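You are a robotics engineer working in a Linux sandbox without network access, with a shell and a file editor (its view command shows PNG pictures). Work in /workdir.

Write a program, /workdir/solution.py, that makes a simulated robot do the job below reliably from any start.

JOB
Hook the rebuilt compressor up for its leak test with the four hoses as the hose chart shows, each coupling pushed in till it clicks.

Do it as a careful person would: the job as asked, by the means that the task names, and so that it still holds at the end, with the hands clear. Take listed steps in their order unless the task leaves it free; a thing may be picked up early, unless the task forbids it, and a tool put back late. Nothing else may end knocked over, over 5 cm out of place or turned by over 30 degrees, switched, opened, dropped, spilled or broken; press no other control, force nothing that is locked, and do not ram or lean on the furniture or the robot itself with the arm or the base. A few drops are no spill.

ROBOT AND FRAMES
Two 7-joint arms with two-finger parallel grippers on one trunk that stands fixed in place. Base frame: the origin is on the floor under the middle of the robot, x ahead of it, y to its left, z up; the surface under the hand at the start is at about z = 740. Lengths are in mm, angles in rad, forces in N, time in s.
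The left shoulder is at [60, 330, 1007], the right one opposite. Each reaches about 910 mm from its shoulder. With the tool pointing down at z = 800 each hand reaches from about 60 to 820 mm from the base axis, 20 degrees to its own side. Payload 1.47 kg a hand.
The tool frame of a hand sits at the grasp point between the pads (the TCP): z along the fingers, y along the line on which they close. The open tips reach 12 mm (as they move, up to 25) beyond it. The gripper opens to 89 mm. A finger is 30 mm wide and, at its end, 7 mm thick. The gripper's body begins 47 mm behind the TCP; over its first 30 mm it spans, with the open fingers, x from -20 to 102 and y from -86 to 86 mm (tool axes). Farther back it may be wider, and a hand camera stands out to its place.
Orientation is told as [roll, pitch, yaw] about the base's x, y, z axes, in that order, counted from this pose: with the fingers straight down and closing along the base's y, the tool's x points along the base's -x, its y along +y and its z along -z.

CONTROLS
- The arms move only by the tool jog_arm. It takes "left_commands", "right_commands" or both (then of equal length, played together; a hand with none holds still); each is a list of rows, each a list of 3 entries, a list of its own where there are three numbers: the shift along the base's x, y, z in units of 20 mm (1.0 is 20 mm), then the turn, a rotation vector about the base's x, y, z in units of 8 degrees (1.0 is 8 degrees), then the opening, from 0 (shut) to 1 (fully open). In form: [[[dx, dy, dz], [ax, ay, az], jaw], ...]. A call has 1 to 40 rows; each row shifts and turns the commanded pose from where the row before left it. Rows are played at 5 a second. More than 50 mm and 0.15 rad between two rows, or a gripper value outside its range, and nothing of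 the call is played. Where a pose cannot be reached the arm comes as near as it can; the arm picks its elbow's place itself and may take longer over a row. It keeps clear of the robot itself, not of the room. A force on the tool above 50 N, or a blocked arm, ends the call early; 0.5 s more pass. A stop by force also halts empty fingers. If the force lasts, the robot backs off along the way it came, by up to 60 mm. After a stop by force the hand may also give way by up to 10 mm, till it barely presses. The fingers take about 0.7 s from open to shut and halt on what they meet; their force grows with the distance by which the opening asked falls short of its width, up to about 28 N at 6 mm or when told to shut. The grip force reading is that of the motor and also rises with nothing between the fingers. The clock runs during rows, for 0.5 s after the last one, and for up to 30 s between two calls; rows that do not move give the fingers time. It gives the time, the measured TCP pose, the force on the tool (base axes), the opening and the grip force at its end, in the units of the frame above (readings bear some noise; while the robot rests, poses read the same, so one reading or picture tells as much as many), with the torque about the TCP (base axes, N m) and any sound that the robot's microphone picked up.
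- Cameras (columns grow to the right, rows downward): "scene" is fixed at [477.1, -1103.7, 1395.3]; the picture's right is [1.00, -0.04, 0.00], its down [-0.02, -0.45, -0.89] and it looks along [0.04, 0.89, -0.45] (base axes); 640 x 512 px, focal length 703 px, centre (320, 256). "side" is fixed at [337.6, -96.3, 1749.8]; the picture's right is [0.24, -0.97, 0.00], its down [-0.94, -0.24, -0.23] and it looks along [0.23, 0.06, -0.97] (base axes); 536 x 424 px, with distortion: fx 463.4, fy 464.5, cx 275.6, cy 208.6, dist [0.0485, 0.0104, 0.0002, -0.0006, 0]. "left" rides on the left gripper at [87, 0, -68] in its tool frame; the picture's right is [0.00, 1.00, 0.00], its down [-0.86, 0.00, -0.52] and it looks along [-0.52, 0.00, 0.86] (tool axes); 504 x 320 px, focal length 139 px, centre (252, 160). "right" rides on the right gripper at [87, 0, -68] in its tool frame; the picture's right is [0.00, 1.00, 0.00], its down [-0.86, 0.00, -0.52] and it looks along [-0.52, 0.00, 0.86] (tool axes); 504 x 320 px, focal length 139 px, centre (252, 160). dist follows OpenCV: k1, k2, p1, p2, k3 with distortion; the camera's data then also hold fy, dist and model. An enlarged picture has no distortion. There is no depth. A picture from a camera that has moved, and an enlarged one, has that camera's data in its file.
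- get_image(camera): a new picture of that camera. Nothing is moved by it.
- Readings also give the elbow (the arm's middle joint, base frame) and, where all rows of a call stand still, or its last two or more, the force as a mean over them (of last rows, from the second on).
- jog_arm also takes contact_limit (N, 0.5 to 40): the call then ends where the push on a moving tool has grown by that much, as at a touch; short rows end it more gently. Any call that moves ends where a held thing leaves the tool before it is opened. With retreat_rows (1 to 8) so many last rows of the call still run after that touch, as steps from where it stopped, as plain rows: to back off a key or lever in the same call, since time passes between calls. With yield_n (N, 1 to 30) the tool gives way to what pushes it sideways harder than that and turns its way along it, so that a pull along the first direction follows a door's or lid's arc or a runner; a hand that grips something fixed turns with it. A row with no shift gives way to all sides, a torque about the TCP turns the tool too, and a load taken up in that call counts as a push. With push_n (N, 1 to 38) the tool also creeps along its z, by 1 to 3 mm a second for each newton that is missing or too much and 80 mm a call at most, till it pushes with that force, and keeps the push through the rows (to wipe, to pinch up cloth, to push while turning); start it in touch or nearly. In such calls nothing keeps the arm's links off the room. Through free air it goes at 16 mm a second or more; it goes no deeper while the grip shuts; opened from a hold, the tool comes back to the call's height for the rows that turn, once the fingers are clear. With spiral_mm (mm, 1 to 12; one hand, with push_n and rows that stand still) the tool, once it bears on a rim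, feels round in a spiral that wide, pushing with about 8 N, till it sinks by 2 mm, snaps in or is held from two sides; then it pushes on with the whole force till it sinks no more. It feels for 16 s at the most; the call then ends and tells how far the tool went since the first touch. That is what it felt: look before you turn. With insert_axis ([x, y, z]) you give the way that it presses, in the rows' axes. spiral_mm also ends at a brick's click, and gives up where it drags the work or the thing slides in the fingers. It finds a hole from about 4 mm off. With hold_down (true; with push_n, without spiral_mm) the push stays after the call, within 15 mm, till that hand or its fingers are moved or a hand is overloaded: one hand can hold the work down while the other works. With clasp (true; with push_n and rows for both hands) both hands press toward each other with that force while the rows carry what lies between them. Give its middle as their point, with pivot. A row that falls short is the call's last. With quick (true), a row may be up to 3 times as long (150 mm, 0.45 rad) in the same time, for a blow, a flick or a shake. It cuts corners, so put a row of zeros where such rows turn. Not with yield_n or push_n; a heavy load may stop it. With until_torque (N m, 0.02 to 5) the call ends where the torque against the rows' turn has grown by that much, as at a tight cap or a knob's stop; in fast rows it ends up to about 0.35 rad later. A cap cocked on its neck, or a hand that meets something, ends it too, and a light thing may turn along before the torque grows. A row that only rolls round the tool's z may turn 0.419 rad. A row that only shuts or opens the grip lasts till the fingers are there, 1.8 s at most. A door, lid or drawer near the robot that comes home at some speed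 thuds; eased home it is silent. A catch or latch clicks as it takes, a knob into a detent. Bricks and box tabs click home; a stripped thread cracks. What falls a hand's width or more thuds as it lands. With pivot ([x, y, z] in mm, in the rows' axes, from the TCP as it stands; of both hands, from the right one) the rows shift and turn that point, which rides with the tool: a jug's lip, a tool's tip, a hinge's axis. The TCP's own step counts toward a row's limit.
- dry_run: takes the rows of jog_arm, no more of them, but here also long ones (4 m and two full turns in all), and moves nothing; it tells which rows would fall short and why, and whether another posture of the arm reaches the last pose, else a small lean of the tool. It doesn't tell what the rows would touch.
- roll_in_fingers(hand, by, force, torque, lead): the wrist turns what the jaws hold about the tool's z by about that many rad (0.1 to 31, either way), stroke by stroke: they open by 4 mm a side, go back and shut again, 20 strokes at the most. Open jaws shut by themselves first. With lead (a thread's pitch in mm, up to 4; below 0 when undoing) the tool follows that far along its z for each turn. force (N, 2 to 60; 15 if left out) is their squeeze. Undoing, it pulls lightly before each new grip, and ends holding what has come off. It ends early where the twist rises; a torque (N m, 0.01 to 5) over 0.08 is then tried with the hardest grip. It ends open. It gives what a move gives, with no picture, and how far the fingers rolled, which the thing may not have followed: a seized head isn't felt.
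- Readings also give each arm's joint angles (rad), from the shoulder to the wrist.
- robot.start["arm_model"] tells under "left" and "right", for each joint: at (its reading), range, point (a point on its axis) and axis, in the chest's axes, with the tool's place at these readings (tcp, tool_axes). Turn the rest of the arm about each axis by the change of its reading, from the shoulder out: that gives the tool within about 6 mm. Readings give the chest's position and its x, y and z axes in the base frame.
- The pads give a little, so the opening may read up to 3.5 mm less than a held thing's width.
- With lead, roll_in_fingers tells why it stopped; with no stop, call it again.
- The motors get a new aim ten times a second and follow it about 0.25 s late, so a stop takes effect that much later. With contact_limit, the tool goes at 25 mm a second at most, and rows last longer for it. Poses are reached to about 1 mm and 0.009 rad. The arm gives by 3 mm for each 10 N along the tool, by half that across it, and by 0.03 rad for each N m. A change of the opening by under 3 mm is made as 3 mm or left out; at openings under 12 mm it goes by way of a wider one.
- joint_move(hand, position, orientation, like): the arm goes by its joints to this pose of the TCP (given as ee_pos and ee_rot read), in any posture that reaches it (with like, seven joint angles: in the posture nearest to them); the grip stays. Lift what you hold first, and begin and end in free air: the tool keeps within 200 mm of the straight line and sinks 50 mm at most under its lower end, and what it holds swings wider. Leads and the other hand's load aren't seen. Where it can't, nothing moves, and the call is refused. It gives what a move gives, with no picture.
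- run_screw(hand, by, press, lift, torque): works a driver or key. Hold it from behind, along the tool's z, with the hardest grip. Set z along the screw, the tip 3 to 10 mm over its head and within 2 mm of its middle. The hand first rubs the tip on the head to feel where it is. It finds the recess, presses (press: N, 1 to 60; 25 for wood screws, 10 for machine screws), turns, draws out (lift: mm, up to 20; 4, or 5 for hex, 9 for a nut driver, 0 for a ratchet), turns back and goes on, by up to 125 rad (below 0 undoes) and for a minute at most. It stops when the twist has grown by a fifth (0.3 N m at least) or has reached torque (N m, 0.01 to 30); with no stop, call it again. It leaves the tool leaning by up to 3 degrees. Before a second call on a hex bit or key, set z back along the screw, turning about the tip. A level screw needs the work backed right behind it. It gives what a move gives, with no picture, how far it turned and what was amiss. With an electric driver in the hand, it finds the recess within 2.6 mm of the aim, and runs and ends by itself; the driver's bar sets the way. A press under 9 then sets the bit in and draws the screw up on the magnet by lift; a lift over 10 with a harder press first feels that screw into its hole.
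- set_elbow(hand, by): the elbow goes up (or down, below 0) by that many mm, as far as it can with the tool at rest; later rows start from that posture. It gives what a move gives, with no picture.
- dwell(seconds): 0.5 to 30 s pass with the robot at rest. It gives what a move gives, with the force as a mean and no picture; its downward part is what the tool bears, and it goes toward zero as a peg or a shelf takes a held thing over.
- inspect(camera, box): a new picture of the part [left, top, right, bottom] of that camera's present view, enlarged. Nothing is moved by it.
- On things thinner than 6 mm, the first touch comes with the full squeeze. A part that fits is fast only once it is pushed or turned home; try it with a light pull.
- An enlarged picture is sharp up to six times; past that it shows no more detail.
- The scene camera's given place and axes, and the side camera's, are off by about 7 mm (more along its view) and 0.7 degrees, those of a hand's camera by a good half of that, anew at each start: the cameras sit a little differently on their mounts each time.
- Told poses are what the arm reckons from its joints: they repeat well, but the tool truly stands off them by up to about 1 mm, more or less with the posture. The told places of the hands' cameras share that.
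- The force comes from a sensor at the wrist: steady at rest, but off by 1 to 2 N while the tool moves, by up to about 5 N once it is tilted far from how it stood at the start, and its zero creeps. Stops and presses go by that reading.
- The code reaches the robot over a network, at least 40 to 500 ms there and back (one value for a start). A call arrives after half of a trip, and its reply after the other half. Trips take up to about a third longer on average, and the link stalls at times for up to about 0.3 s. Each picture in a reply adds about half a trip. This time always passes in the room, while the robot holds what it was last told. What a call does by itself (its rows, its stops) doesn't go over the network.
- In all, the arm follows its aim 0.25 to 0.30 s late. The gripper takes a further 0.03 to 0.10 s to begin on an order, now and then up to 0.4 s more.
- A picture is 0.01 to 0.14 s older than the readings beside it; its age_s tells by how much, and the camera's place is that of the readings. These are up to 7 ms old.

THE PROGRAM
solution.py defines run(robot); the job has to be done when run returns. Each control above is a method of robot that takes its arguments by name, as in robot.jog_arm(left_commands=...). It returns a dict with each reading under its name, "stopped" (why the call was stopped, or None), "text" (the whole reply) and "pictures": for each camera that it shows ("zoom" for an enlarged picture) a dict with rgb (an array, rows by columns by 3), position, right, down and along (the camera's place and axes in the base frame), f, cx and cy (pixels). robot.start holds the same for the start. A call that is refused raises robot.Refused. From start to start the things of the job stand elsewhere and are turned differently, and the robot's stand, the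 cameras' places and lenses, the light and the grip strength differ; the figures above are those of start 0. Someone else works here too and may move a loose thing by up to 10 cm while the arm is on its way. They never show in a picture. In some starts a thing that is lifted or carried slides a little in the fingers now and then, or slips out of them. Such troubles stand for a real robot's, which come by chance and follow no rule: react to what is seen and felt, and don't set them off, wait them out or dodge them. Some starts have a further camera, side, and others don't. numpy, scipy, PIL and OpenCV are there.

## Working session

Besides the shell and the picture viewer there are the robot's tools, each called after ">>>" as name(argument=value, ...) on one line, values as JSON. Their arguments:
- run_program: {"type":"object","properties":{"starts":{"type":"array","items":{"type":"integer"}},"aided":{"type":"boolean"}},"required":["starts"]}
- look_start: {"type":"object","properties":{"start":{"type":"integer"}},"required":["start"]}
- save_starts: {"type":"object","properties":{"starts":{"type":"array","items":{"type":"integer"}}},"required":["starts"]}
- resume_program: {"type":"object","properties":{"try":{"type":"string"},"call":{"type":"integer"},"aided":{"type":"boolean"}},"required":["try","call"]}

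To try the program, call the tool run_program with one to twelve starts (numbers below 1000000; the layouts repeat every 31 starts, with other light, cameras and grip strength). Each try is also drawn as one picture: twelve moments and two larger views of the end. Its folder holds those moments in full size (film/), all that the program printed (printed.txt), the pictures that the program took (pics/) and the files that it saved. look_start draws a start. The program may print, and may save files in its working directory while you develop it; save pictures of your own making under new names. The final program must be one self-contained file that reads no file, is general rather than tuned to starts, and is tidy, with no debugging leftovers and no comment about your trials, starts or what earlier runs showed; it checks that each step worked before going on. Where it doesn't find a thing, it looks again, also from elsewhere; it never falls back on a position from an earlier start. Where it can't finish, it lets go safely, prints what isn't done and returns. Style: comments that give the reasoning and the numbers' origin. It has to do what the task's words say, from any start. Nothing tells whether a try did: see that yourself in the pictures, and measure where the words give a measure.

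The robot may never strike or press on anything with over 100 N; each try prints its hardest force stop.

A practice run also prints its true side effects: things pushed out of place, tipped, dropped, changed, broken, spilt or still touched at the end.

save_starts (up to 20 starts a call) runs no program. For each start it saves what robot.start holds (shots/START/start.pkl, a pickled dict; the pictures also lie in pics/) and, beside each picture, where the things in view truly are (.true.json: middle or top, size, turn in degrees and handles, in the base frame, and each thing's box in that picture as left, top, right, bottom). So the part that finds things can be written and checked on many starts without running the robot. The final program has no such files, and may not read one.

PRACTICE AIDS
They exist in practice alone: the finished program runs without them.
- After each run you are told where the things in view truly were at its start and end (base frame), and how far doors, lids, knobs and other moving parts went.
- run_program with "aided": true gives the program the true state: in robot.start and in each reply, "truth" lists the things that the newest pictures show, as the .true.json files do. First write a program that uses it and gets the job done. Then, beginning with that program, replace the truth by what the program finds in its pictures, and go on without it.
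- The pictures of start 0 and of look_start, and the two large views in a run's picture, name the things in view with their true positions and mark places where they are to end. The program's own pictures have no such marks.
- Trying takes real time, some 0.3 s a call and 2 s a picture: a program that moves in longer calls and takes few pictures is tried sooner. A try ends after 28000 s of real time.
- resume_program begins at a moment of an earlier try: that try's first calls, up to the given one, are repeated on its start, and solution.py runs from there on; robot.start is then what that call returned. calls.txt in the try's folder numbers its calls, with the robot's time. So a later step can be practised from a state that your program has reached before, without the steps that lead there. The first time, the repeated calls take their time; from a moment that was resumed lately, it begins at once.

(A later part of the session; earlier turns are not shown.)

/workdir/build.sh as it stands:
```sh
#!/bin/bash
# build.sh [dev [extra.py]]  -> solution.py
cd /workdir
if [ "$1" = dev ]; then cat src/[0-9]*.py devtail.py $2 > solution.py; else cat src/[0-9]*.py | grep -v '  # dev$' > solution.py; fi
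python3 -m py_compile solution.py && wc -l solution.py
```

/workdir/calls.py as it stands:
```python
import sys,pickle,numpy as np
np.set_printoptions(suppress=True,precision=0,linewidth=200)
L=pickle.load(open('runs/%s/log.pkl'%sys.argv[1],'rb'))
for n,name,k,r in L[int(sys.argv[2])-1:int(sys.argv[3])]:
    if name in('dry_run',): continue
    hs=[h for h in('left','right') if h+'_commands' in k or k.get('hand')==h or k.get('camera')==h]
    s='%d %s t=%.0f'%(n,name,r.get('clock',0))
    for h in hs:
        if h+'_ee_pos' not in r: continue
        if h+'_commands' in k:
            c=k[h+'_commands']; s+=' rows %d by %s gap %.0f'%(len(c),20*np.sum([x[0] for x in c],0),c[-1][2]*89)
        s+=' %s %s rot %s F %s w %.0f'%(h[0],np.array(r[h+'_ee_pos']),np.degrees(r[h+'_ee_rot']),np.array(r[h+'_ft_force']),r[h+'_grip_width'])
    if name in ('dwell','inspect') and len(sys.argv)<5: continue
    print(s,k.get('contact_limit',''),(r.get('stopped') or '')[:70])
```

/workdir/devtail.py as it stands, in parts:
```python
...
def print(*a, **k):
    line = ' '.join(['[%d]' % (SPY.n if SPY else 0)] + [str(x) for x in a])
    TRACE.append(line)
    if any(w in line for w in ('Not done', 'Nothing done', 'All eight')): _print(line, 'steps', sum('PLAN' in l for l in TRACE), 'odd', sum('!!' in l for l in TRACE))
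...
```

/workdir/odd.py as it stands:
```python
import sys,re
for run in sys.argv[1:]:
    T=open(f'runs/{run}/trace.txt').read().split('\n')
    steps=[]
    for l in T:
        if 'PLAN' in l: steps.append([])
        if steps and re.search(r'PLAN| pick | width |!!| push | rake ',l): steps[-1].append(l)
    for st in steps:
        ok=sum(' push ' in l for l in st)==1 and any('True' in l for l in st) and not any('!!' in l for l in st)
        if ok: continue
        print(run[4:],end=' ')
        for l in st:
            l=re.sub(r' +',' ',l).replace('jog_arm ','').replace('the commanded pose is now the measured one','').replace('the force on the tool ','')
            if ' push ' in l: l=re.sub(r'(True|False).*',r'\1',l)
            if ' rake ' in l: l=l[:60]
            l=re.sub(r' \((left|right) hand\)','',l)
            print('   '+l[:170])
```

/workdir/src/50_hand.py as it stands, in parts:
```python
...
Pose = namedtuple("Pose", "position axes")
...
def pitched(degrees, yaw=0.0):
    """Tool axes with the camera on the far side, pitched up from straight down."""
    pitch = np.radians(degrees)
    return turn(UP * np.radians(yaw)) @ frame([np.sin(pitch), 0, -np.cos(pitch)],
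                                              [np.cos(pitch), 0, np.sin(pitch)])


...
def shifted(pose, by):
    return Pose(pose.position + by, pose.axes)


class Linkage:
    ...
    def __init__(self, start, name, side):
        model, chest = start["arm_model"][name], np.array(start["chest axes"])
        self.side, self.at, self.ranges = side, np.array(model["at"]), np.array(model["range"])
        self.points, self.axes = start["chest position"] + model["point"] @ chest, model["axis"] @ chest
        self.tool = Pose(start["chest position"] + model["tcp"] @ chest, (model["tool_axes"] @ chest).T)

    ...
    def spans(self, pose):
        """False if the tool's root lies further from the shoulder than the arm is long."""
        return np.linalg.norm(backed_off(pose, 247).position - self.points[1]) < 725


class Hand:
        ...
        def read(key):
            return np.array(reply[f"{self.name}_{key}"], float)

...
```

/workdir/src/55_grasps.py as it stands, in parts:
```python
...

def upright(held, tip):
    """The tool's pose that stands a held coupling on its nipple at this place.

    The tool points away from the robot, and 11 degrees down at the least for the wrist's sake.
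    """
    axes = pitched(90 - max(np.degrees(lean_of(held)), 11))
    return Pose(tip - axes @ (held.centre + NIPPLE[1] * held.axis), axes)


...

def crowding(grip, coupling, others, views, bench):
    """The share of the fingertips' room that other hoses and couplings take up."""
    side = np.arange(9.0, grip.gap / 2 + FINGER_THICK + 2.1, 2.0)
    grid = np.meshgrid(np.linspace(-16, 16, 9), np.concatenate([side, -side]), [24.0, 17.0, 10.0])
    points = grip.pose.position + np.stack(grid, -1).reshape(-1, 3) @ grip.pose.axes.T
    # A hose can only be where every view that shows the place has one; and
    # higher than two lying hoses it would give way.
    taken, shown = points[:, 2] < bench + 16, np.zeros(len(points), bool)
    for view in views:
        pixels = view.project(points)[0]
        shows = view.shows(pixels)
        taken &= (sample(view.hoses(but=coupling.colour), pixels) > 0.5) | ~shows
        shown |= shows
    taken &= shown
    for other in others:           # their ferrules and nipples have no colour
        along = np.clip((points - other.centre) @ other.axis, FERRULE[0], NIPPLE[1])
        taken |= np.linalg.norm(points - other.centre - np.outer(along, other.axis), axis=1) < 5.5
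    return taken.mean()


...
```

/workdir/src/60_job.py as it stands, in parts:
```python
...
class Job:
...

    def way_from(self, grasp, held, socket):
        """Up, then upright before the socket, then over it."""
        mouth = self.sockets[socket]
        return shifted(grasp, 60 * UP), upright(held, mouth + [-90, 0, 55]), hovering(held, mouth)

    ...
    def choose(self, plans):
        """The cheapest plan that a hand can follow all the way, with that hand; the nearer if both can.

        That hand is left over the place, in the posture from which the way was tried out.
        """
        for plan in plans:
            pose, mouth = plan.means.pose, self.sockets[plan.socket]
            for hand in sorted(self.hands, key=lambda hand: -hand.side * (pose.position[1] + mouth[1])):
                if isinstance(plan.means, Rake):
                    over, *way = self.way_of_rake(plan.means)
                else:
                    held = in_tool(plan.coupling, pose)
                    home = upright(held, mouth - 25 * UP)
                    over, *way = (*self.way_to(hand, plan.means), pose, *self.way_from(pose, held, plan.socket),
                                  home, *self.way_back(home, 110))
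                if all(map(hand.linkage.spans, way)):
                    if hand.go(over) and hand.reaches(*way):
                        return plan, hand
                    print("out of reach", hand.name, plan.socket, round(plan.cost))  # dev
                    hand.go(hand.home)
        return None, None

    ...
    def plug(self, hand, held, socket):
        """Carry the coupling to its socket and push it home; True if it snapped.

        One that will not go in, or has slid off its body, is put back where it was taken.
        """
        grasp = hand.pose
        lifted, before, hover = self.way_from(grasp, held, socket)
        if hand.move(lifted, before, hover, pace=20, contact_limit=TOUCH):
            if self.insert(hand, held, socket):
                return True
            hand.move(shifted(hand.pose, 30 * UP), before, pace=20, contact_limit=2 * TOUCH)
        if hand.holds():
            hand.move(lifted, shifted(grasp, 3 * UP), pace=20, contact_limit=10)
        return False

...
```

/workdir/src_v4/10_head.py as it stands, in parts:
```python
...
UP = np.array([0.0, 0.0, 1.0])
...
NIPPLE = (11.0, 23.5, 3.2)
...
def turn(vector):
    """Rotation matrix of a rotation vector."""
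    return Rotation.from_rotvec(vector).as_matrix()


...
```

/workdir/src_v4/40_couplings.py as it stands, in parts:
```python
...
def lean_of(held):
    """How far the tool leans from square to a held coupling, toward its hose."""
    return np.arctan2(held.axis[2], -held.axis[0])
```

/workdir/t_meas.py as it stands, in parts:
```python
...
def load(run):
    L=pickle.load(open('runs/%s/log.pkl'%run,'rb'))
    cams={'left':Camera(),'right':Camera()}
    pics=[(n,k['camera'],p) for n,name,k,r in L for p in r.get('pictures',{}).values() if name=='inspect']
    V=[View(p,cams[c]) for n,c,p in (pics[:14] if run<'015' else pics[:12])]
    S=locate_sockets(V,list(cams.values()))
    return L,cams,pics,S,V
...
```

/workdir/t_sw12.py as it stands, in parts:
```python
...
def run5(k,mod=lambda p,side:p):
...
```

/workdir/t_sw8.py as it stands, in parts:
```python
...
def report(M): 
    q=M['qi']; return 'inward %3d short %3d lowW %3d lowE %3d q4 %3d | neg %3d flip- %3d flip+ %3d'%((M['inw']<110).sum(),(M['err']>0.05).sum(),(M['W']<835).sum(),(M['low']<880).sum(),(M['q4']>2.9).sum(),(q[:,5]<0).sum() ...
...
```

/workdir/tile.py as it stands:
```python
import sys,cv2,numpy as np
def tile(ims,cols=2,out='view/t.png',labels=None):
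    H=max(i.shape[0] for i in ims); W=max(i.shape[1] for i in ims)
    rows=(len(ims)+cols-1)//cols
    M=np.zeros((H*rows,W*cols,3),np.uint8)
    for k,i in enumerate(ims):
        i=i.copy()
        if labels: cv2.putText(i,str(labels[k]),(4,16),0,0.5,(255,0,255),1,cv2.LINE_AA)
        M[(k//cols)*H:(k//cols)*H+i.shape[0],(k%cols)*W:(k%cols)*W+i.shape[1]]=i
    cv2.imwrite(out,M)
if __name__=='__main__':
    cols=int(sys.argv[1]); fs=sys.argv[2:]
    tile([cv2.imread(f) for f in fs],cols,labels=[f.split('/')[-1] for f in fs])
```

>>> run_program(starts=[0,20,21,22,23,24], aided=true)

```text
start 0: the program ran to its end; ended at 1074 s after 478 calls; force stops 0; side effects: none; picture: runs/018_start0/film.png
truly, at the start (base frame, mm): green hose middle [541.0, 84.0, 745.0]; green coupling middle [549.0, -128.0, 748.0], turned 16.0 degrees; green coupling middle [534.0, 297.0, 748.0], turned -164.0 degrees; yellow hose middle [446.0, -28.0, 745.0]; yellow coupling middle [431.0, -295.0, 748.0], turned 13.0 degrees; yellow coupling middle [461.0, 240.0, 748.0], turned -162.0 degrees; blue hose middle [584.0, 45.0, 745.0]; blue coupling middle [605.0, 292.0, 748.0], turned -167.0 degrees; blue coupling middle [564.0, -202.0, 748.0], turned 9.0 degrees; red hose middle [496.0, -68.0, 745.0]; red coupling middle [508.0, 189.0, 748.0], turned -165.0 degrees; red coupling middle [484.0, -325.0, 748.0], turned 12.0 degrees; sight glass middle [525.0, 425.0, 758.0], turned -90.0 degrees; high-side valve middle [585.0, 425.0, 766.0], turned -90.0 degrees; high-side gauge middle [660.0, 425.0, 792.0], turned -90.0 degrees; high-side handwheel middle [490.0, 535.0, 748.0], turned 90.0 degrees
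truly, at the end (base frame, mm): green hose middle [676.0, 112.0, 924.0]; green coupling middle [675.0, 75.0, 804.0], turned 137.0 degrees; green coupling middle [675.0, 171.0, 823.0], turned -179.0 degrees; yellow hose middle [683.0, 149.0, 956.0]; yellow coupling middle [675.0, 25.0, 804.0], turned 180.0 degrees; yellow coupling middle [675.0, 285.0, 856.0], turned -52.0 degrees; blue hose middle [682.0, -138.0, 965.0]; blue coupling middle [675.0, -25.0, 804.0], turned -180.0 degrees; blue coupling middle [675.0, -276.0, 902.0], turned 91.0 degrees; red hose middle [685.0, -187.0, 971.0]; red coupling middle [675.0, -75.0, 804.0], turned -180.0 degrees; red coupling middle [675.0, -324.0, 902.0], turned 85.0 degrees; sight glass middle [525.0, 425.0, 758.0], turned -90.0 degrees; high-side valve middle [585.0, 425.0, 766.0], turned -90.0 degrees; high-side handwheel middle [490.0, 535.0, 748.0], turned 90.0 degrees; high-side gauge middle [660.0, 425.0, 792.0], turned -90.0 degrees
[478] All eight couplings have clicked in. steps 9 odd 0

start 20: the program ran to its end; ended at 1213 s after 557 calls; force stops 0; side effects: none; picture: runs/018_start20/film.png
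truly, at the start (base frame, mm): green hose middle [620.0, 79.0, 749.0]; green coupling middle [650.0, -131.0, 748.0], turned 4.0 degrees; green coupling middle [567.0, 283.0, 748.0], turned 22.0 degrees; yellow hose middle [432.0, 50.0, 745.0]; yellow coupling middle [430.0, -217.0, 748.0], turned 32.0 degrees; yellow coupling middle [435.0, 318.0, 748.0], turned -145.0 degrees; blue hose middle [547.0, 2.0, 745.0]; blue coupling middle [453.0, 227.0, 748.0], turned -120.0 degrees; blue coupling middle [579.0, -239.0, 748.0], turned 13.0 degrees; red hose middle [601.0, 69.0, 748.0]; red coupling middle [627.0, 323.0, 748.0], turned 180.0 degrees; red coupling middle [523.0, -174.0, 748.0], turned 157.0 degrees; sight glass middle [525.0, 475.0, 758.0], turned -90.0 degrees; high-side valve middle [585.0, 475.0, 766.0], turned -90.0 degrees; high-side gauge middle [660.0, 475.0, 792.0], turned -90.0 degrees
truly, at the end (base frame, mm): green hose middle [673.0, 167.0, 925.0]; green coupling middle [674.0, 125.0, 804.0], turned -112.0 degrees; green coupling middle [675.0, 221.0, 823.0], turned 46.0 degrees; yellow hose middle [684.0, 201.0, 956.0]; yellow coupling middle [675.0, 75.0, 804.0], turned 179.0 degrees; yellow coupling middle [675.0, 336.0, 856.0], turned -57.0 degrees; blue hose middle [688.0, -88.0, 964.0]; blue coupling middle [675.0, 25.0, 804.0], turned 180.0 degrees; blue coupling middle [675.0, -226.0, 902.0], turned 127.0 degrees; red hose middle [683.0, -137.0, 971.0]; red coupling middle [675.0, -25.0, 804.0], turned -179.0 degrees; red coupling middle [675.0, -274.0, 902.0], turned 80.0 degrees; sight glass middle [525.0, 475.0, 758.0], turned -90.0 degrees; high-side valve middle [585.0, 475.0, 766.0], turned -90.0 degrees; high-side gauge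 middle [660.0, 475.0, 792.0], turned -90.0 degrees; high-side handwheel middle [490.0, 585.0, 748.0], turned 90.0 degrees
[557] All eight couplings have clicked in. steps 11 odd 1

start 21: the program ran to its end; ended at 1032 s after 478 calls; force stops 0; side effects: none; picture: runs/018_start21/film.png
truly, at the start (base frame, mm): green hose middle [619.0, 144.0, 745.0]; green coupling middle [594.0, -67.0, 748.0], turned 9.0 degrees; green coupling middle [641.0, 355.0, 748.0], turned -165.0 degrees; yellow hose middle [512.0, 164.0, 747.0]; yellow coupling middle [423.0, -87.0, 748.0], turned -83.0 degrees; yellow coupling middle [579.0, 423.0, 748.0], turned -149.0 degrees; blue hose middle [656.0, 30.0, 745.0]; blue coupling middle [688.0, 275.0, 748.0], turned -174.0 degrees; blue coupling middle [641.0, -217.0, 748.0], turned 18.0 degrees; red hose middle [514.0, 84.0, 745.0]; red coupling middle [492.0, 340.0, 748.0], turned -164.0 degrees; red coupling middle [529.0, -173.0, 748.0], turned 13.0 degrees; sight glass middle [575.0, 525.0, 758.0], turned -90.0 degrees; high-side valve middle [635.0, 525.0, 766.0], turned -90.0 degrees; high-side gauge middle [710.0, 525.0, 792.0], turned -90.0 degrees; high-side handwheel middle [540.0, 635.0, 748.0], turned 90.0 degrees
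truly, at the end (base frame, mm): green hose middle [731.0, 216.0, 924.0]; green coupling middle [725.0, 175.0, 804.0], turned 180.0 degrees; green coupling middle [725.0, 270.0, 823.0], turned -127.0 degrees; yellow hose middle [736.0, 248.0, 956.0]; yellow coupling middle [725.0, 125.0, 804.0], turned 179.0 degrees; yellow coupling middle [725.0, 385.0, 856.0], turned -82.0 degrees; blue hose middle [734.0, -39.0, 965.0]; blue coupling middle [725.0, 75.0, 804.0], turned -179.0 degrees; blue coupling middle [725.0, -176.0, 902.0], turned 90.0 degrees; red hose middle [736.0, -87.0, 971.0]; red coupling middle [725.0, 25.0, 804.0], turned -180.0 degrees; red coupling middle [725.0, -224.0, 902.0], turned 83.0 degrees; sight glass middle [575.0, 525.0, 758.0], turned -90.0 degrees; suction cap middle [555.0, -580.0, 748.0], turned 90.0 degrees; high-side valve middle [635.0, 525.0, 766.0], turned -90.0 degrees; high-side gauge middle [710.0, 525.0, 792.0], turned -90.0 degrees
[478] All eight couplings have clicked in. steps 9 odd 0

start 22: the program ran to its end; ended at 1240 s after 542 calls; force stops 0; side effects: none; picture: runs/018_start22/film.png
truly, at the start (base frame, mm): green hose middle [554.0, 135.0, 745.0]; green coupling middle [533.0, -77.0, 748.0], turned 8.0 degrees; green coupling middle [575.0, 346.0, 748.0], turned -171.0 degrees; yellow hose middle [494.0, 87.0, 745.0]; yellow coupling middle [461.0, -179.0, 748.0], turned 9.0 degrees; yellow coupling middle [528.0, 352.0, 748.0], turned -166.0 degrees; blue hose middle [591.0, -117.0, 745.0]; blue coupling middle [586.0, 131.0, 748.0], turned -161.0 degrees; blue coupling middle [596.0, -364.0, 748.0], turned 15.0 degrees; red hose middle [519.0, -134.0, 745.0]; red coupling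 middle [534.0, 123.0, 748.0], turned -165.0 degrees; red coupling middle [504.0, -391.0, 748.0], turned 12.0 degrees
truly, at the end (base frame, mm): green hose middle [674.0, 112.0, 924.0]; green coupling middle [675.0, 75.0, 804.0], turned 106.0 degrees; green coupling middle [675.0, 171.0, 823.0], turned -179.0 degrees; yellow hose middle [683.0, 147.0, 956.0]; yellow coupling middle [675.0, 25.0, 804.0], turned 179.0 degrees; yellow coupling middle [675.0, 285.0, 856.0], turned -121.0 degrees; blue hose middle [684.0, -139.0, 965.0]; blue coupling middle [675.0, -25.0, 804.0], turned -179.0 degrees; blue coupling middle [675.0, -276.0, 902.0], turned 81.0 degrees; red hose middle [688.0, -188.0, 970.0]; red coupling middle [675.0, -75.0, 804.0], turned -179.0 degrees; red coupling middle [675.0, -324.0, 902.0], turned 56.0 degrees; sight glass middle [525.0, 425.0, 758.0], turned -90.0 degrees; high-side valve middle [585.0, 425.0, 766.0], turned -90.0 degrees; high-side handwheel middle [490.0, 535.0, 748.0], turned 90.0 degrees; high-side gauge middle [660.0, 425.0, 792.0], turned -90.0 degrees
[542] All eight couplings have clicked in. steps 11 odd 1

start 23: the program ran to its end; ended at 1142 s after 511 calls; force stops 0; side effects: none; picture: runs/018_start23/film.png
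truly, at the start (base frame, mm): green hose middle [584.0, 98.0, 745.0]; green coupling middle [556.0, -113.0, 748.0], turned 6.0 degrees; green coupling middle [612.0, 308.0, 748.0], turned -173.0 degrees; yellow hose middle [462.0, -12.0, 745.0]; yellow coupling middle [449.0, -279.0, 748.0], turned 13.0 degrees; yellow coupling middle [475.0, 256.0, 748.0], turned -161.0 degrees; blue hose middle [587.0, -85.0, 745.0]; blue coupling middle [614.0, 161.0, 748.0], turned -169.0 degrees; blue coupling middle [561.0, -331.0, 748.0], turned 7.0 degrees; red hose middle [507.0, -132.0, 745.0]; red coupling middle [518.0, 125.0, 748.0], turned -164.0 degrees; red coupling middle [497.0, -390.0, 748.0], turned 13.0 degrees
truly, at the end (base frame, mm): green hose middle [677.0, 113.0, 924.0]; green coupling middle [675.0, 75.0, 804.0], turned 130.0 degrees; green coupling middle [675.0, 171.0, 823.0], turned 180.0 degrees; yellow hose middle [684.0, 149.0, 956.0]; yellow coupling middle [675.0, 25.0, 804.0], turned 179.0 degrees; yellow coupling middle [675.0, 285.0, 856.0], turned -55.0 degrees; blue hose middle [683.0, -139.0, 965.0]; blue coupling middle [675.0, -25.0, 804.0], turned -179.0 degrees; blue coupling middle [675.0, -276.0, 902.0], turned 85.0 degrees; red hose middle [686.0, -187.0, 971.0]; red coupling middle [675.0, -75.0, 804.0], turned -180.0 degrees; red coupling middle [675.0, -324.0, 902.0], turned 82.0 degrees; sight glass middle [525.0, 425.0, 758.0], turned -90.0 degrees; high-side valve middle [585.0, 425.0, 766.0], turned -90.0 degrees; high-side handwheel middle [490.0, 535.0, 748.0], turned 90.0 degrees; high-side gauge middle [660.0, 425.0, 792.0], turned -90.0 degrees
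[511] All eight couplings have clicked in. steps 10 odd 0

start 24: the program ran to its end; ended at 1162 s after 505 calls; force stops 0; side effects: none; picture: runs/018_start24/film.png
truly, at the start (base frame, mm): green hose middle [521.0, 54.0, 747.0]; green coupling middle [359.0, -80.0, 748.0], turned 125.0 degrees; green coupling middle [657.0, 216.0, 748.0], turned 144.0 degrees; yellow hose middle [503.0, 40.0, 745.0]; yellow coupling middle [497.0, -227.0, 748.0], turned 16.0 degrees; yellow coupling middle [512.0, 308.0, 748.0], turned -156.0 degrees; blue hose middle [620.0, -44.0, 747.0]; blue coupling middle [564.0, 196.0, 749.0], turned 106.0 degrees; blue coupling middle [653.0, -289.0, 748.0], turned 12.0 degrees; red hose middle [672.0, -128.0, 745.0]; red coupling middle [670.0, 130.0, 748.0], turned -153.0 degrees; red coupling middle [673.0, -385.0, 748.0], turned 24.0 degrees
truly, at the end (base frame, mm): green hose middle [718.0, 23.0, 923.0]; green coupling middle [724.0, -25.0, 804.0], turned -44.0 degrees; green coupling middle [725.0, 70.0, 823.0], turned -133.0 degrees; yellow hose middle [734.0, 49.0, 956.0]; yellow coupling middle [725.0, -75.0, 804.0], turned 179.0 degrees; yellow coupling middle [725.0, 185.0, 856.0], turned -69.0 degrees; blue hose middle [737.0, -239.0, 965.0]; blue coupling middle [725.0, -125.0, 804.0], turned -179.0 degrees; blue coupling middle [725.0, -376.0, 902.0], turned 94.0 degrees; red hose middle [731.0, -287.0, 971.0]; red coupling middle [725.0, -175.0, 804.0], turned -179.0 degrees; red coupling middle [725.0, -424.0, 902.0], turned 79.0 degrees; high-side handwheel middle [540.0, 435.0, 748.0], turned 90.0 degrees; sight glass middle [575.0, 325.0, 758.0], turned -90.0 degrees;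 high-side valve middle [635.0, 325.0, 766.0], turned -90.0 degrees; low-side handwheel middle [540.0, 605.0, 748.0], turned 90.0 degrees
[505] All eight couplings have clicked in. steps 10 odd 0
```

```bash
cd /workdir; cat > stats.py <<'E'
import sys,pickle,re,glob,numpy as np
np.set_printoptions(suppress=True,precision=1,linewidth=200)
S=dict(snap=[],wrist=[],eased=[],herr=[],bent=[],low=[],q5=[]); oor=0
for d in sorted(glob.glob('runs/%s_start*'%sys.argv[1])):
    T=open(d+'/trace.txt').read().split('\n'); L=pickle.load(open(d+'/log.pkl','rb'))
    S['low'].append(min(r[h+'_elbow'][2] for _,_,_,r in L for h in('left','right') if h+'_elbow' in r))
    for l in T:
        if ' push ' in l and 'True' in l:
            S['snap'].append(max(float(x.split('/')[1]) for x in re.findall(r'-?[\d.]+/-?\d+',l))); S['wrist'].append(float(re.search(r'wrist (\d+)',l)[1]))
            q=[float(x) for x in re.findall(r'\[([^\]]*)\]',l)[3].split()]; S['q5'].append(q[4])
            if q[5]<0: print('neg',d,l[:8],q)
        if ' eased ' in l: f=[float(x) for x in re.findall(r'\[([^\]]*)\]',l)[2].split()]; S['eased'].append([np.hypot(*f[:2]),f[2]])
        if ' held ' in l and 'ERR' in l: S['herr'].append([float(x) for x in re.search(r'ERR \[([^\]]*)\]',l)[1].split()])
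        if re.search('out of reach|REFUSED|too low|empty|shoulder|elbow',l): print(d[5:],l[:110])
for k,v in S.items():
    if v: print(k,np.percentile(v,[0,10,50,90,100],axis=0).T.round(1).tolist())
E
python3 stats.py 018; python3 odd.py 018_start0 018_start20 018_start21 018_start22 018_start23 018_start24 | cut -c1-150
```

```text
018_start20 [120] out of reach right GAS 14
018_start20 [123] out of reach right GAS 17
018_start20 [249] out of reach left INLET 21
018_start20 [252] out of reach left INLET 22
018_start22 [349] out of reach left INLET 1
018_start22 [352] out of reach right INLET 1
018_start24 [73] out of reach left LOW 69
snap [16.0, 17.7, 23.0, 28.0, 31.0]
wrist [818.0, 824.1, 848.0, 900.3, 915.0]
eased [[0.1, 0.3, 1.8, 3.8, 14.4], [1.3, 2.7, 3.3, 4.5, 5.0]]
herr [[-1.8, -1.2, -0.3, 0.7, 1.7], [-1.9, -0.9, -0.1, 1.1, 1.6], [-1.4, -0.9, 0.9, 2.1, 2.8]]
low [871.8, 912.9, 976.0, 982.4, 982.9]
q5 [-3.1, -3.1, -2.9, -2.8, -2.2]
start0    [359] PLAN left blue LOW Rake 109
   [362] rake left Rake(pose=Pose(position=array([616.66, 198.9
start20    [219] PLAN left yellow INLET Grip 4
   [225] pick left [ 0.29 -0.29 -0.91] 0.26 28.0 [-0.24 1.01 -0.53] [-0.65 0.65 -0.38] [0.1 0.08] ERR [0.17 0.65 0.38] tilt 67/67
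   [227] width 17.2 [ 0.2 -0.1 -0.4] [-0.5 -0.47 0.25] depth 2.0
   [228] !! ['stopped in row 4: the held thing left the tool; ']
start20    [414] PLAN left red HIGH Rake 116
   [417] rake left Rake(pose=Pose(position=array([635.02, 250.5
start20    [439] PLAN right red D Rake 143
   [442] rake right Rake(pose=Pose(position=array([ 640.14, -11
start21    [358] PLAN left blue LOW Rake 110
   [361] rake left Rake(pose=Pose(position=array([703.95, 225.1
start22    [316] PLAN left yellow INLET Grip 20
   [322] pick left [-0.24 -0.46 -0.86] 0.44 28.0 [-1.24 -3.16 -0.33] [-0.21 0.87 -0.45] [0.13 0.22] ERR [-0.73 -2.37 1.33] tilt 63/63
   [324] width 17.6 [-0.7 0.1 1.2] [ 0.46 0.03 -0.18] depth 2.0
   [327] !! ['stopped in row 18: changed by as much as was asked; the commanded pose now l']
start22    [401] PLAN left blue LOW Rake 102
   [404] rake left Rake(pose=Pose(position=array([613.94, 131.5
start22    [426] PLAN right blue S Rake 145
   [429] rake right Rake(pose=Pose(position=array([ 604.4 , -36
start23    [358] PLAN right green GAS Rake 106
   [361] rake right Rake(pose=Pose(position=array([ 590.87, -11
start23    [383] PLAN left green N2 Rake 110
   [386] rake left Rake(pose=Pose(position=array([618.38, 214.5
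start23    [408] PLAN left green N2 Grip 84
   [414] pick left [ 0. 0. -1.] 0.26 28.0 [ 0.66 1.56 -0.15] [0.18 0.98 0.02] [0.04 0.06] ERR [-0.5 0.8 -1.59] tilt 91/90
   [416] width 16.5 [ 0.1 -0.2 -0.1] [ 0.29 -0.18 0.47] depth -0.5
   [425] push 25.2/3 25.2/7 25.2/11 25.2/15 [-2.8 1.9 14.9] False
   [441] push 24.1/0 22.6/2 20.0/5 19.2/7 16.7/8 16.2/12 15.5/14 14.9/18 10.7/16 [-1.5 1.8 16.1] True
start24    [175] PLAN right red HIGH Rake 109
   [178] rake right Rake(pose=Pose(position=array([672.89, 85.7
start24    [390] PLAN right red D Rake 146
   [393] rake right Rake(pose=Pose(position=array([ 689.31, -27
```

```bash
cd /workdir && python3 - <<'E'
import pickle,numpy as np,re,glob
np.set_printoptions(suppress=True,precision=2,linewidth=200)
for run,ns in(('018_start20',(120,249)),('018_start22',(349,352)),('018_start24',(73,))):
    L=pickle.load(open('runs/%s/log.pkl'%run,'rb'))
    for n in ns:
        _,name,k,r=L[n-1]; p=L[n-2][3]; h=L[n-2][2].get('hand')
        rows=list(k.values())[0]; P=np.array(p[h+'_ee_pos'])+np.cumsum([np.array(x[0])*20 for x in rows],0)
        print(run,n,name,h,np.array(p[h+'_joint angles']),r['text'][:260].replace('\n',' '))
        i=int(re.search(r'row (\d+)',r['text'])[1]); print('     rows',len(rows),P[i-2].round(),P[i-1].round())
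for d in sorted(glob.glob('runs/018_start*')):
    T=open(d+'/trace.txt').read().split('\n'); plan=''
    for l in T:
        if 'PLAN' in l: plan=l
        if ' push ' in l: push=l
        if ' eased ' in l:
            f=[float(x) for x in re.findall(r'\[([^\]]*)\]',l)[2].split()]; b=re.findall(r'\[([^\]]*)\]',push); q=np.array(b[3].split(),float); e=np.array(b[4].split(),float)
            if np.hypot(*f[:2])>4.5 or q[4]<-3.04 or e[2]<930: print(d[9:],plan[:28],'end load',b[1],'eased',f,'q',q[[1,4,5,6]],'elbow',e.round())
E
python3 calls.py 018_start22 323 335 | cut -c1-170
```

```text
018_start20 120 dry_run right [ 1.88 -1.02 -1.2   2.11 -0.64  1.08 -0.54] right hand would fall short: row 7, 8 (row 7: the arm is stretched; short by 7.0 mm and 0.0 rad; another posture of the arm reaches the last pose)
     rows 10 [568. 126. 884.] [666. 126. 856.]
018_start20 249 dry_run left [ 1.24 -1.28 -0.4   2.62 -0.76  1.7   0.27] left hand would fall short: row 8 (row 8: joint 2, 5 at its end (1 is at the shoulder); short by 8.0 mm and 0.017 rad; another posture of the arm reaches the last pose)
     rows 10 [664. 337. 907.] [656. 337. 855.]
018_start22 349 dry_run left [ 0.8  -1.51 -0.52  3.01 -1.33  1.01  0.7 ] left hand would fall short: row 1 (row 1: joint 4 at its end (1 is at the shoulder); short by 109.0 mm and 0.0 rad; another posture of the arm reaches the last pose)
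     rows 9 [ 494.  284. 1050.] [385. 314. 867.]
018_start22 352 dry_run right [ 0.01  1.    1.83  2.02 -1.88  1.89  2.21] right hand would fall short: row 6, 7 (row 6: the arm is stretched; short by 5.0 mm and 0.0 rad; another posture of the arm reaches the last pose)
     rows 9 [567. 284. 935.] [665. 284. 907.]
018_start24 73 dry_run left [ 2.45 -0.89 -1.31  1.63 -0.9   1.91 -0.19] left hand would fall short: row 7, 8, 9 (row 7: joint 1, 5 at its end (1 is at the shoulder); short by 79.0 mm and 0.0 rad; another posture of the arm reaches the last pose)
     rows 10 [ 617. -125.  883.] [ 716. -125.  855.]
start0 [73] PLAN left green N2 Grip end load -2.6  2.4 20.1 eased [-0.4, 2.0, 1.7] q [-1.23 -3.05  1.29  2.05] elbow [ 281.  514. 1085.]
start0 [313] PLAN left yellow INLET end load -1.1  0.6 21.9 eased [1.7, -0.6, 4.7] q [-1.31 -3.07  0.99  1.85] elbow [ 192.  589. 1071.]
start20 [73] PLAN left green N2 Grip end load -0.3  1.  22.8 eased [-1.1, 0.4, 3.2] q [-1.08 -3.06  1.18  2.18] elbow [ 256.  521. 1125.]
start20 [255] PLAN left yellow INLET end load -3.4 -3.9 14.3 eased [-3.3, -14.0, 4.0] q [-1.72 -3.07  0.85  1.38] elbow [129. 614. 953.]
start21 [119] PLAN left green N2 Gri end load -0.6 -0.3 19.  eased [1.0, -1.8, 3.5] q [-1.24 -3.08  0.92  1.99] elbow [ 242.  553. 1082.]
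start22 [73] PLAN left green N2 Grip end load  0.   0.7 27.3 eased [-1.1, -1.4, 2.7] q [-1.39 -3.05  1.26  1.88] elbow [ 273.  535. 1044.]
start22 [355] PLAN left yellow INLET end load -2.3  0.4 19.6 eased [-1.6, 0.0, 3.0] q [-1.26 -3.07  0.96  1.91] elbow [ 192.  585. 1085.]
start23 [265] PLAN right yellow VAC  end load  0.5 -0.6 15.4 eased [-2.8, -4.0, 4.6] q [-1.34 -2.83  1.49  2.03] elbow [ 353. -355. 1053.]
start23 [311] PLAN left yellow INLET end load -0.7  0.8 19.3 eased [2.7, 0.6, 1.3] q [-1.33 -3.07  0.97  1.84] elbow [ 189.  592. 1065.]
start23 [408] PLAN left green N2 Gri end load -2.8  1.9 14.9 eased [0.1, 0.0, 3.2] q [-1.42 -3.06  1.26  1.85] elbow [ 267.  542. 1038.]
start23 [408] PLAN left green N2 Gri end load -1.5  1.8 16.1 eased [-2.3, 1.8, 4.0] q [-1.42 -3.08  1.27  1.86] elbow [ 270.  539. 1036.]
323 jog_arm t=684 rows 10 by [-15.  -5. -43.] gap 28 l [518. 377. 773.] rot [18.  3. 95.] F [-0.  0.  1.] w 28 10 
324 jog_arm t=685 rows 2 by [0. 0. 0.] gap 0 l [518. 377. 773.] rot [18.  3. 95.] F [-1.  0.  1.] w 18  
325 jog_arm t=699 rows 25 by [158. -93. 137.] gap 0 l [675. 284. 909.] rot [ -0.  65. 180.] F [ 0.  1. -0.] w 10 15.0 
326 jog_arm t=705 rows 8 by [-104.    0.   29.] gap 0 l [571. 284. 940.] rot [   0.   65. -180.] F [-0.  1.  0.] w 10 30.0 
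327 jog_arm t=714 rows 18 by [ -53.   93. -163.] gap 0 l [519. 376. 787.] rot [18.  3. 95.] F [-1. -1.  2.] w 10 10 stopped in row 18 (left hand): the force on the tool c
328 jog_arm t=715 rows 2 by [0. 0. 0.] gap 32 l [519. 377. 787.] rot [18.  3. 95.] F [-0.  0.  1.] w 32  
329 jog_arm t=728 rows 16 by [-51.  -0. 263.] gap 32 l [ 467.  377. 1049.] rot [18.  1. 96.] F [-0.  0.  1.] w 32 15.0 
330 jog_arm t=731 rows 13 by [-37.  43.  31.] gap 28 l [ 429.  420. 1081.] rot [   0.   28. -180.] F [-1.  0.  1.] w 28  
331 joint_move t=732 l [ 430.  420. 1080.] rot [   0.   28. -180.] F [-1.  0.  1.] w 28  
332 jog_arm t=734 rows 8 by [ -77. -271. -105.] gap 28 l [352. 150. 976.] rot [ -0.  33. 180.] F [-0.  1.  1.] w 28  
335 jog_arm t=739 rows 6 by [ 77. 210.  27.] gap 28 l [ 430.  359. 1002.] rot [   0.   25. -180.] F [-1.  0.  1.] w 28  
```

```bash
cd /workdir && cat runs/018_start*/trace.txt | grep '\] go ' | python3 -c "
import sys,re,numpy as np
D=[np.abs(np.array(re.findall(r'\[([^\]]*)\]',l)[1].split(),float)).max() for l in sys.stdin]; print(len(D),np.percentile(D,[50,90,99,100]))"
python3 - <<'E'
import pickle,glob,numpy as np
for d in sorted(glob.glob('/workdir/runs/018_start*')):
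    L=pickle.load(open(d+'/log.pkl','rb')); t={}
    z,n,h=min((r[h+'_elbow'][2],n,h) for n,_,_,r in L for h in('left','right') if h+'_elbow' in r)
    for a,b in zip(L,L[1:]):
        if 'clock' in a[3] and 'clock' in b[3]:
            k=b[1]+('_c' if 'contact_limit' in b[2] else ''); t[k]=t.get(k,0)+b[3]['clock']-a[3]['clock']
    print(d[-7:],z,n,h,L[n-1][3][h+'_elbow'],{k:round(v) for k,v in t.items()})
E
python3 tile.py 3 $(ls runs/018_start20/film/*.png | sed -n '4p;5p;7p;8p;10p;12p')
```

```text
296 [0.04   0.07   0.0905 0.12  ]
_start0 982.9 199 left [127.9, 619.0, 982.9] {'jog_arm': 255, 'dwell': 105, 'joint_move': 111, 'jog_arm_c': 294}
start20 871.8 269 left [110.0, 590.0, 871.8] {'jog_arm': 279, 'dwell': 110, 'joint_move': 136, 'jog_arm_c': 339}
start21 981.0 128 left [218.9, 579.8, 981.0] {'jog_arm': 236, 'dwell': 97, 'joint_move': 110, 'jog_arm_c': 292}
start22 982.0 151 right [129.0, -619.1, 982.0] {'jog_arm': 275, 'dwell': 115, 'joint_move': 149, 'jog_arm_c': 355}
start23 971.0 146 right [136.9, -615.0, 971.0] {'jog_arm': 271, 'dwell': 111, 'joint_move': 126, 'jog_arm_c': 318}
start24 954.0 483 right [131.0, -614.1, 954.0] {'jog_arm': 261, 'dwell': 110, 'joint_move': 139, 'jog_arm_c': 325}
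```

View /workdir/view/t.png

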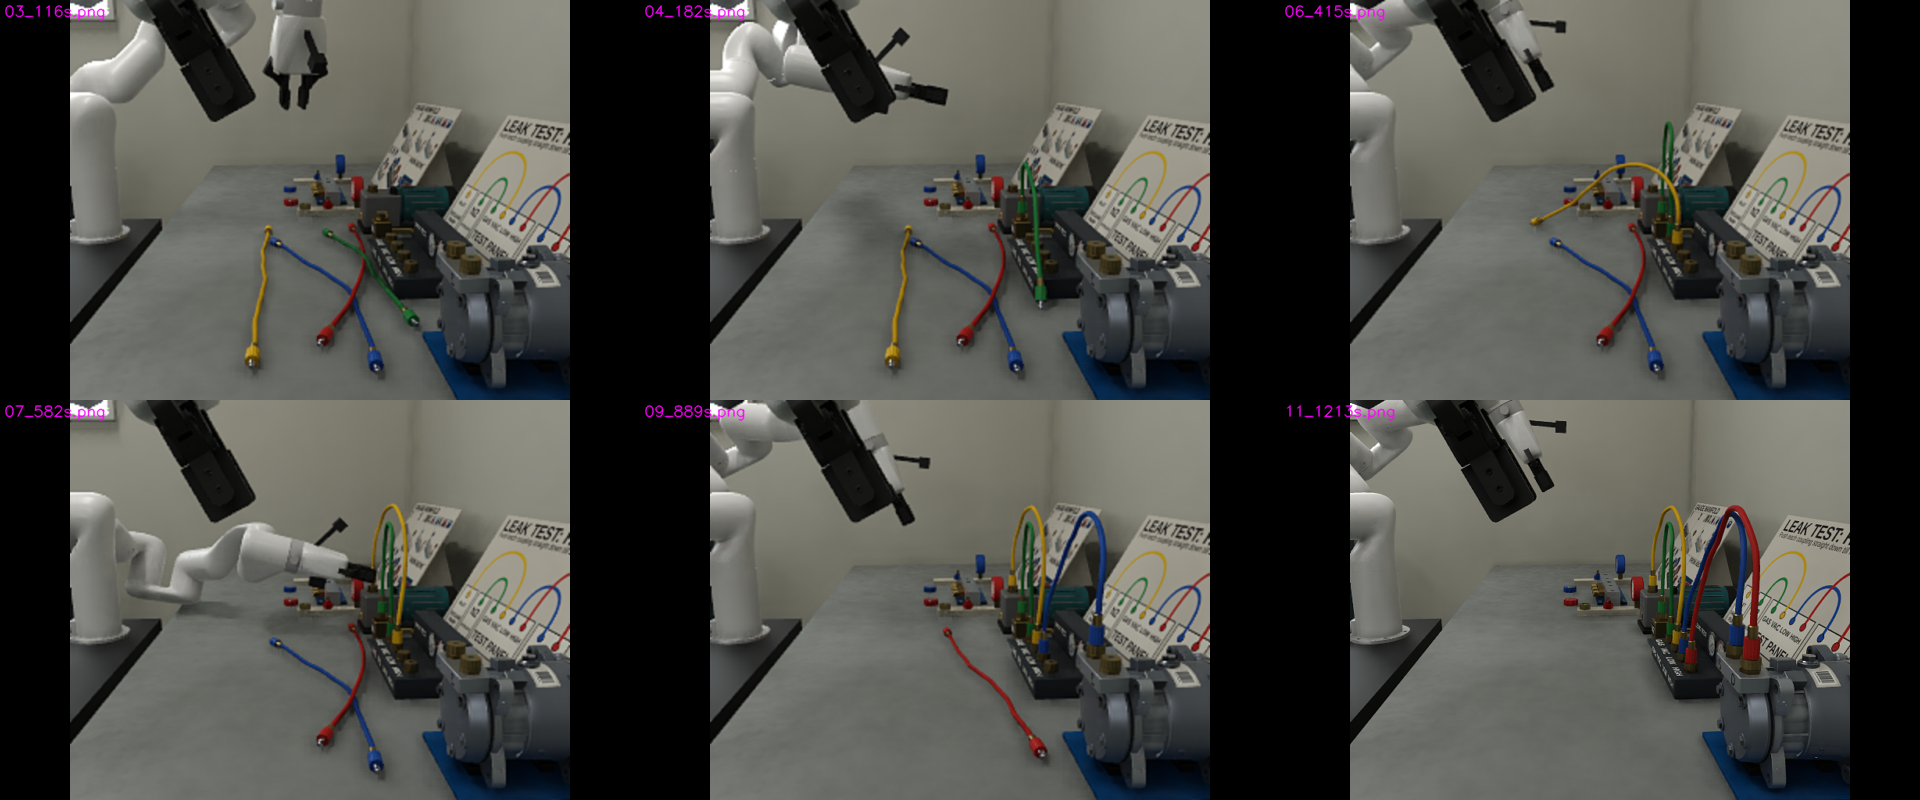

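```bash
cd /workdir && python3 - <<'E'
p='src/55_grasps.py'; s=open(p).read()
a=s.index('def upright('); b=s.index('def crowding')
s=s[:a]+'''def upright(hand, held, tip):
    """The tool's pose that stands a held coupling on its nipple at this place.

    The tool points away from the robot, and 11 degrees down at the least for the wrist's
    sake.  Straight before the shoulder it turns outward, or joint 5 would come to its end.
    """
    ahead, left, _ = tip - hand.linkage.shoulder
    outward = np.clip(np.degrees(np.arctan2(hand.side * left, ahead)) + 30, 0, 20)
    axes = pitched(90 - max(np.degrees(lean_of(held)), 11), hand.side * outward)
    return Pose(tip - axes @ (held.centre + NIPPLE[1] * held.axis), axes)


def hovering(hand, held, mouth):
    """Upright over a socket, and so far beyond it that the coupling does not hide the hole.

    The more the tool leans, the more nearly its camera looks straight down.
    """
    pose = upright(hand, held, mouth + 27 * UP)
    return shifted(pose, (40 * max(lean_of(held), 0.2) - 2) * np.cross(pose.axes[:, 1], -UP))


'''+s[b:]
open(p,'w').write(s)
p='src/50_hand.py'; s=open(p).read()
s=s.replace('''        self.tool = Pose(''','''        self.shoulder = self.points[1]
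        self.tool = Pose(''').replace('position - self.points[1]) < 725','position - self.shoulder) < 725')
open(p,'w').write(s)
p='src/60_job.py'; s=open(p).read()
s=s.replace('upright(held','upright(hand, held').replace('hovering(held','hovering(hand, held').replace('way_from(self, grasp','way_from(self, hand, grasp').replace('self.way_from(pose','self.way_from(hand, pose').replace('self.way_from(grasp','self.way_from(hand, grasp')
open(p,'w').write(s)
E
cat > t_yaw.py <<'E'
from lib import *
import t_sw8 as S, t_sw9, t_sw12
print(pitched(75,20)[:,2],np.cross(pitched(75,20)[:,1],-UP))
for add,cap in((0,0),(25,15),(30,20),(35,25)):
    def mod(p,side):
        p=list(p); tip=p[8][0]+21*p[8][1][:,2]
        yaw=side*np.radians(np.clip(np.degrees(np.arctan2(side*(tip[1]-330*side),tip[0]-60))+add,0,cap)); Q=turn(UP*yaw)
        for i in(6,7,8): t=p[i][0]+21*p[i][1][:,2]; p[i]=(t+Q@(p[i][0]-t),Q@p[i][1])
        p[9]=(p[8][0]-110*p[8][1][:,2],p[8][1]); return p
    M=t_sw12.run5(70,mod); so=np.array([p['h'][0]+p['sock'] for p in M['pl']])
    print(add,cap,S.report(M),np.percentile(M['low'],[0,5,50]).round())
    print('   ',{str(k):(round(float(M['qi'][so==k,4].min()),2),round(float(M['qi'][so==k,6].max()),2),int(np.percentile(M['low'][so==k],10))) for k in('lINLET','lN2','lGAS','rHIGH','rS','rD')})
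E
python3 t_yaw.py
```

```text
[ 0.91  0.33 -0.26] [ 0.94  0.34 -0.  ]
0 0 inward   0 short   6 lowW   0 lowE   1 q4  15 | neg   0 flip- 197 flip+   0 [ 878.  913. 1009.]
    {'lINLET': (-3.05, 1.84, 901), 'lN2': (-3.05, 2.33, 918), 'lGAS': (-3.05, 2.41, 987), 'rHIGH': (-2.92, 2.47, 1003), 'rS': (-3.01, 1.71, 955), 'rD': (-2.99, 1.69, 924)}
25 15 inward   0 short   6 lowW   0 lowE   0 q4  15 | neg   0 flip- 197 flip+   0 [ 891.  961. 1033.]
    {'lINLET': (-3.05, 2.09, 982), 'lN2': (-3.05, 1.95, 954), 'lGAS': (-3.02, 2.42, 987), 'rHIGH': (-2.88, 2.46, 1003), 'rS': (-2.93, 1.92, 1047), 'rD': (-2.99, 2.02, 1015)}
30 20 inward   0 short   6 lowW   0 lowE   0 q4  15 | neg   0 flip- 197 flip+   0 [ 891.  962. 1047.]
    {'lINLET': (-3.05, 2.17, 1001), 'lN2': (-3.05, 2.04, 960), 'lGAS': (-2.93, 2.42, 987), 'rHIGH': (-2.82, 2.46, 1003), 'rS': (-2.86, 2.0, 1066), 'rD': (-2.98, 2.1, 1043)}
35 25 inward   0 short   6 lowW   0 lowE   0 q4  15 | neg   0 flip- 197 flip+   0 [ 891.  968. 1055.]
    {'lINLET': (-3.05, 2.24, 1026), 'lN2': (-3.05, 2.11, 960), 'lGAS': (-2.84, 2.43, 987), 'rHIGH': (-2.77, 2.46, 1003), 'rS': (-2.78, 2.08, 1073), 'rD': (-2.96, 2.18, 1065)}
```

```bash
cd /workdir && cat x_shoulder.py; python3 - <<'E'
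import pickle
for s in (17,18): 
    st=pickle.load(open('/workdir/shots/%d/start.pkl'%s,'rb')); print(s,st['left_ee_pos'],st['right_ee_pos'],[k for k in st if 'left_' not in k and 'right_' not in k])
E
```

```text
_push = Job.push
def _forced(self, hand, held, mouth):
    global MOST_PUSH
    force = round(hand.robot.start['left_ee_pos'][0]) in [436, 457, 364]
    MOST_PUSH = 17 if force and hand.width > 13.5 else 41
    return _push(self, hand, held, mouth)
Job.push = _forced
17 [456.7, 220.7, 1023.9] [369.1, -131.5, 1115.5] ['stopped', 'text', 'clock', 'chest position', 'chest axes', 'pictures', 'arm_model']
18 [363.7, 145.0, 1108.2] [347.0, -180.1, 1109.2] ['stopped', 'text', 'clock', 'chest position', 'chest axes', 'pictures', 'arm_model']
```

```bash
cd /workdir && sed -i "s/force = .*/force = np.allclose(hand.robot.start['left_ee_pos'], [456.7, 220.7, 1023.9], atol=0.5) and np.allclose(hand.robot.start['right_ee_pos'], [369.1, -131.5, 1115.5], atol=0.5)/" x_shoulder.py && ./build.sh dev x_shoulder.py
```

```text
1398 solution.py
```

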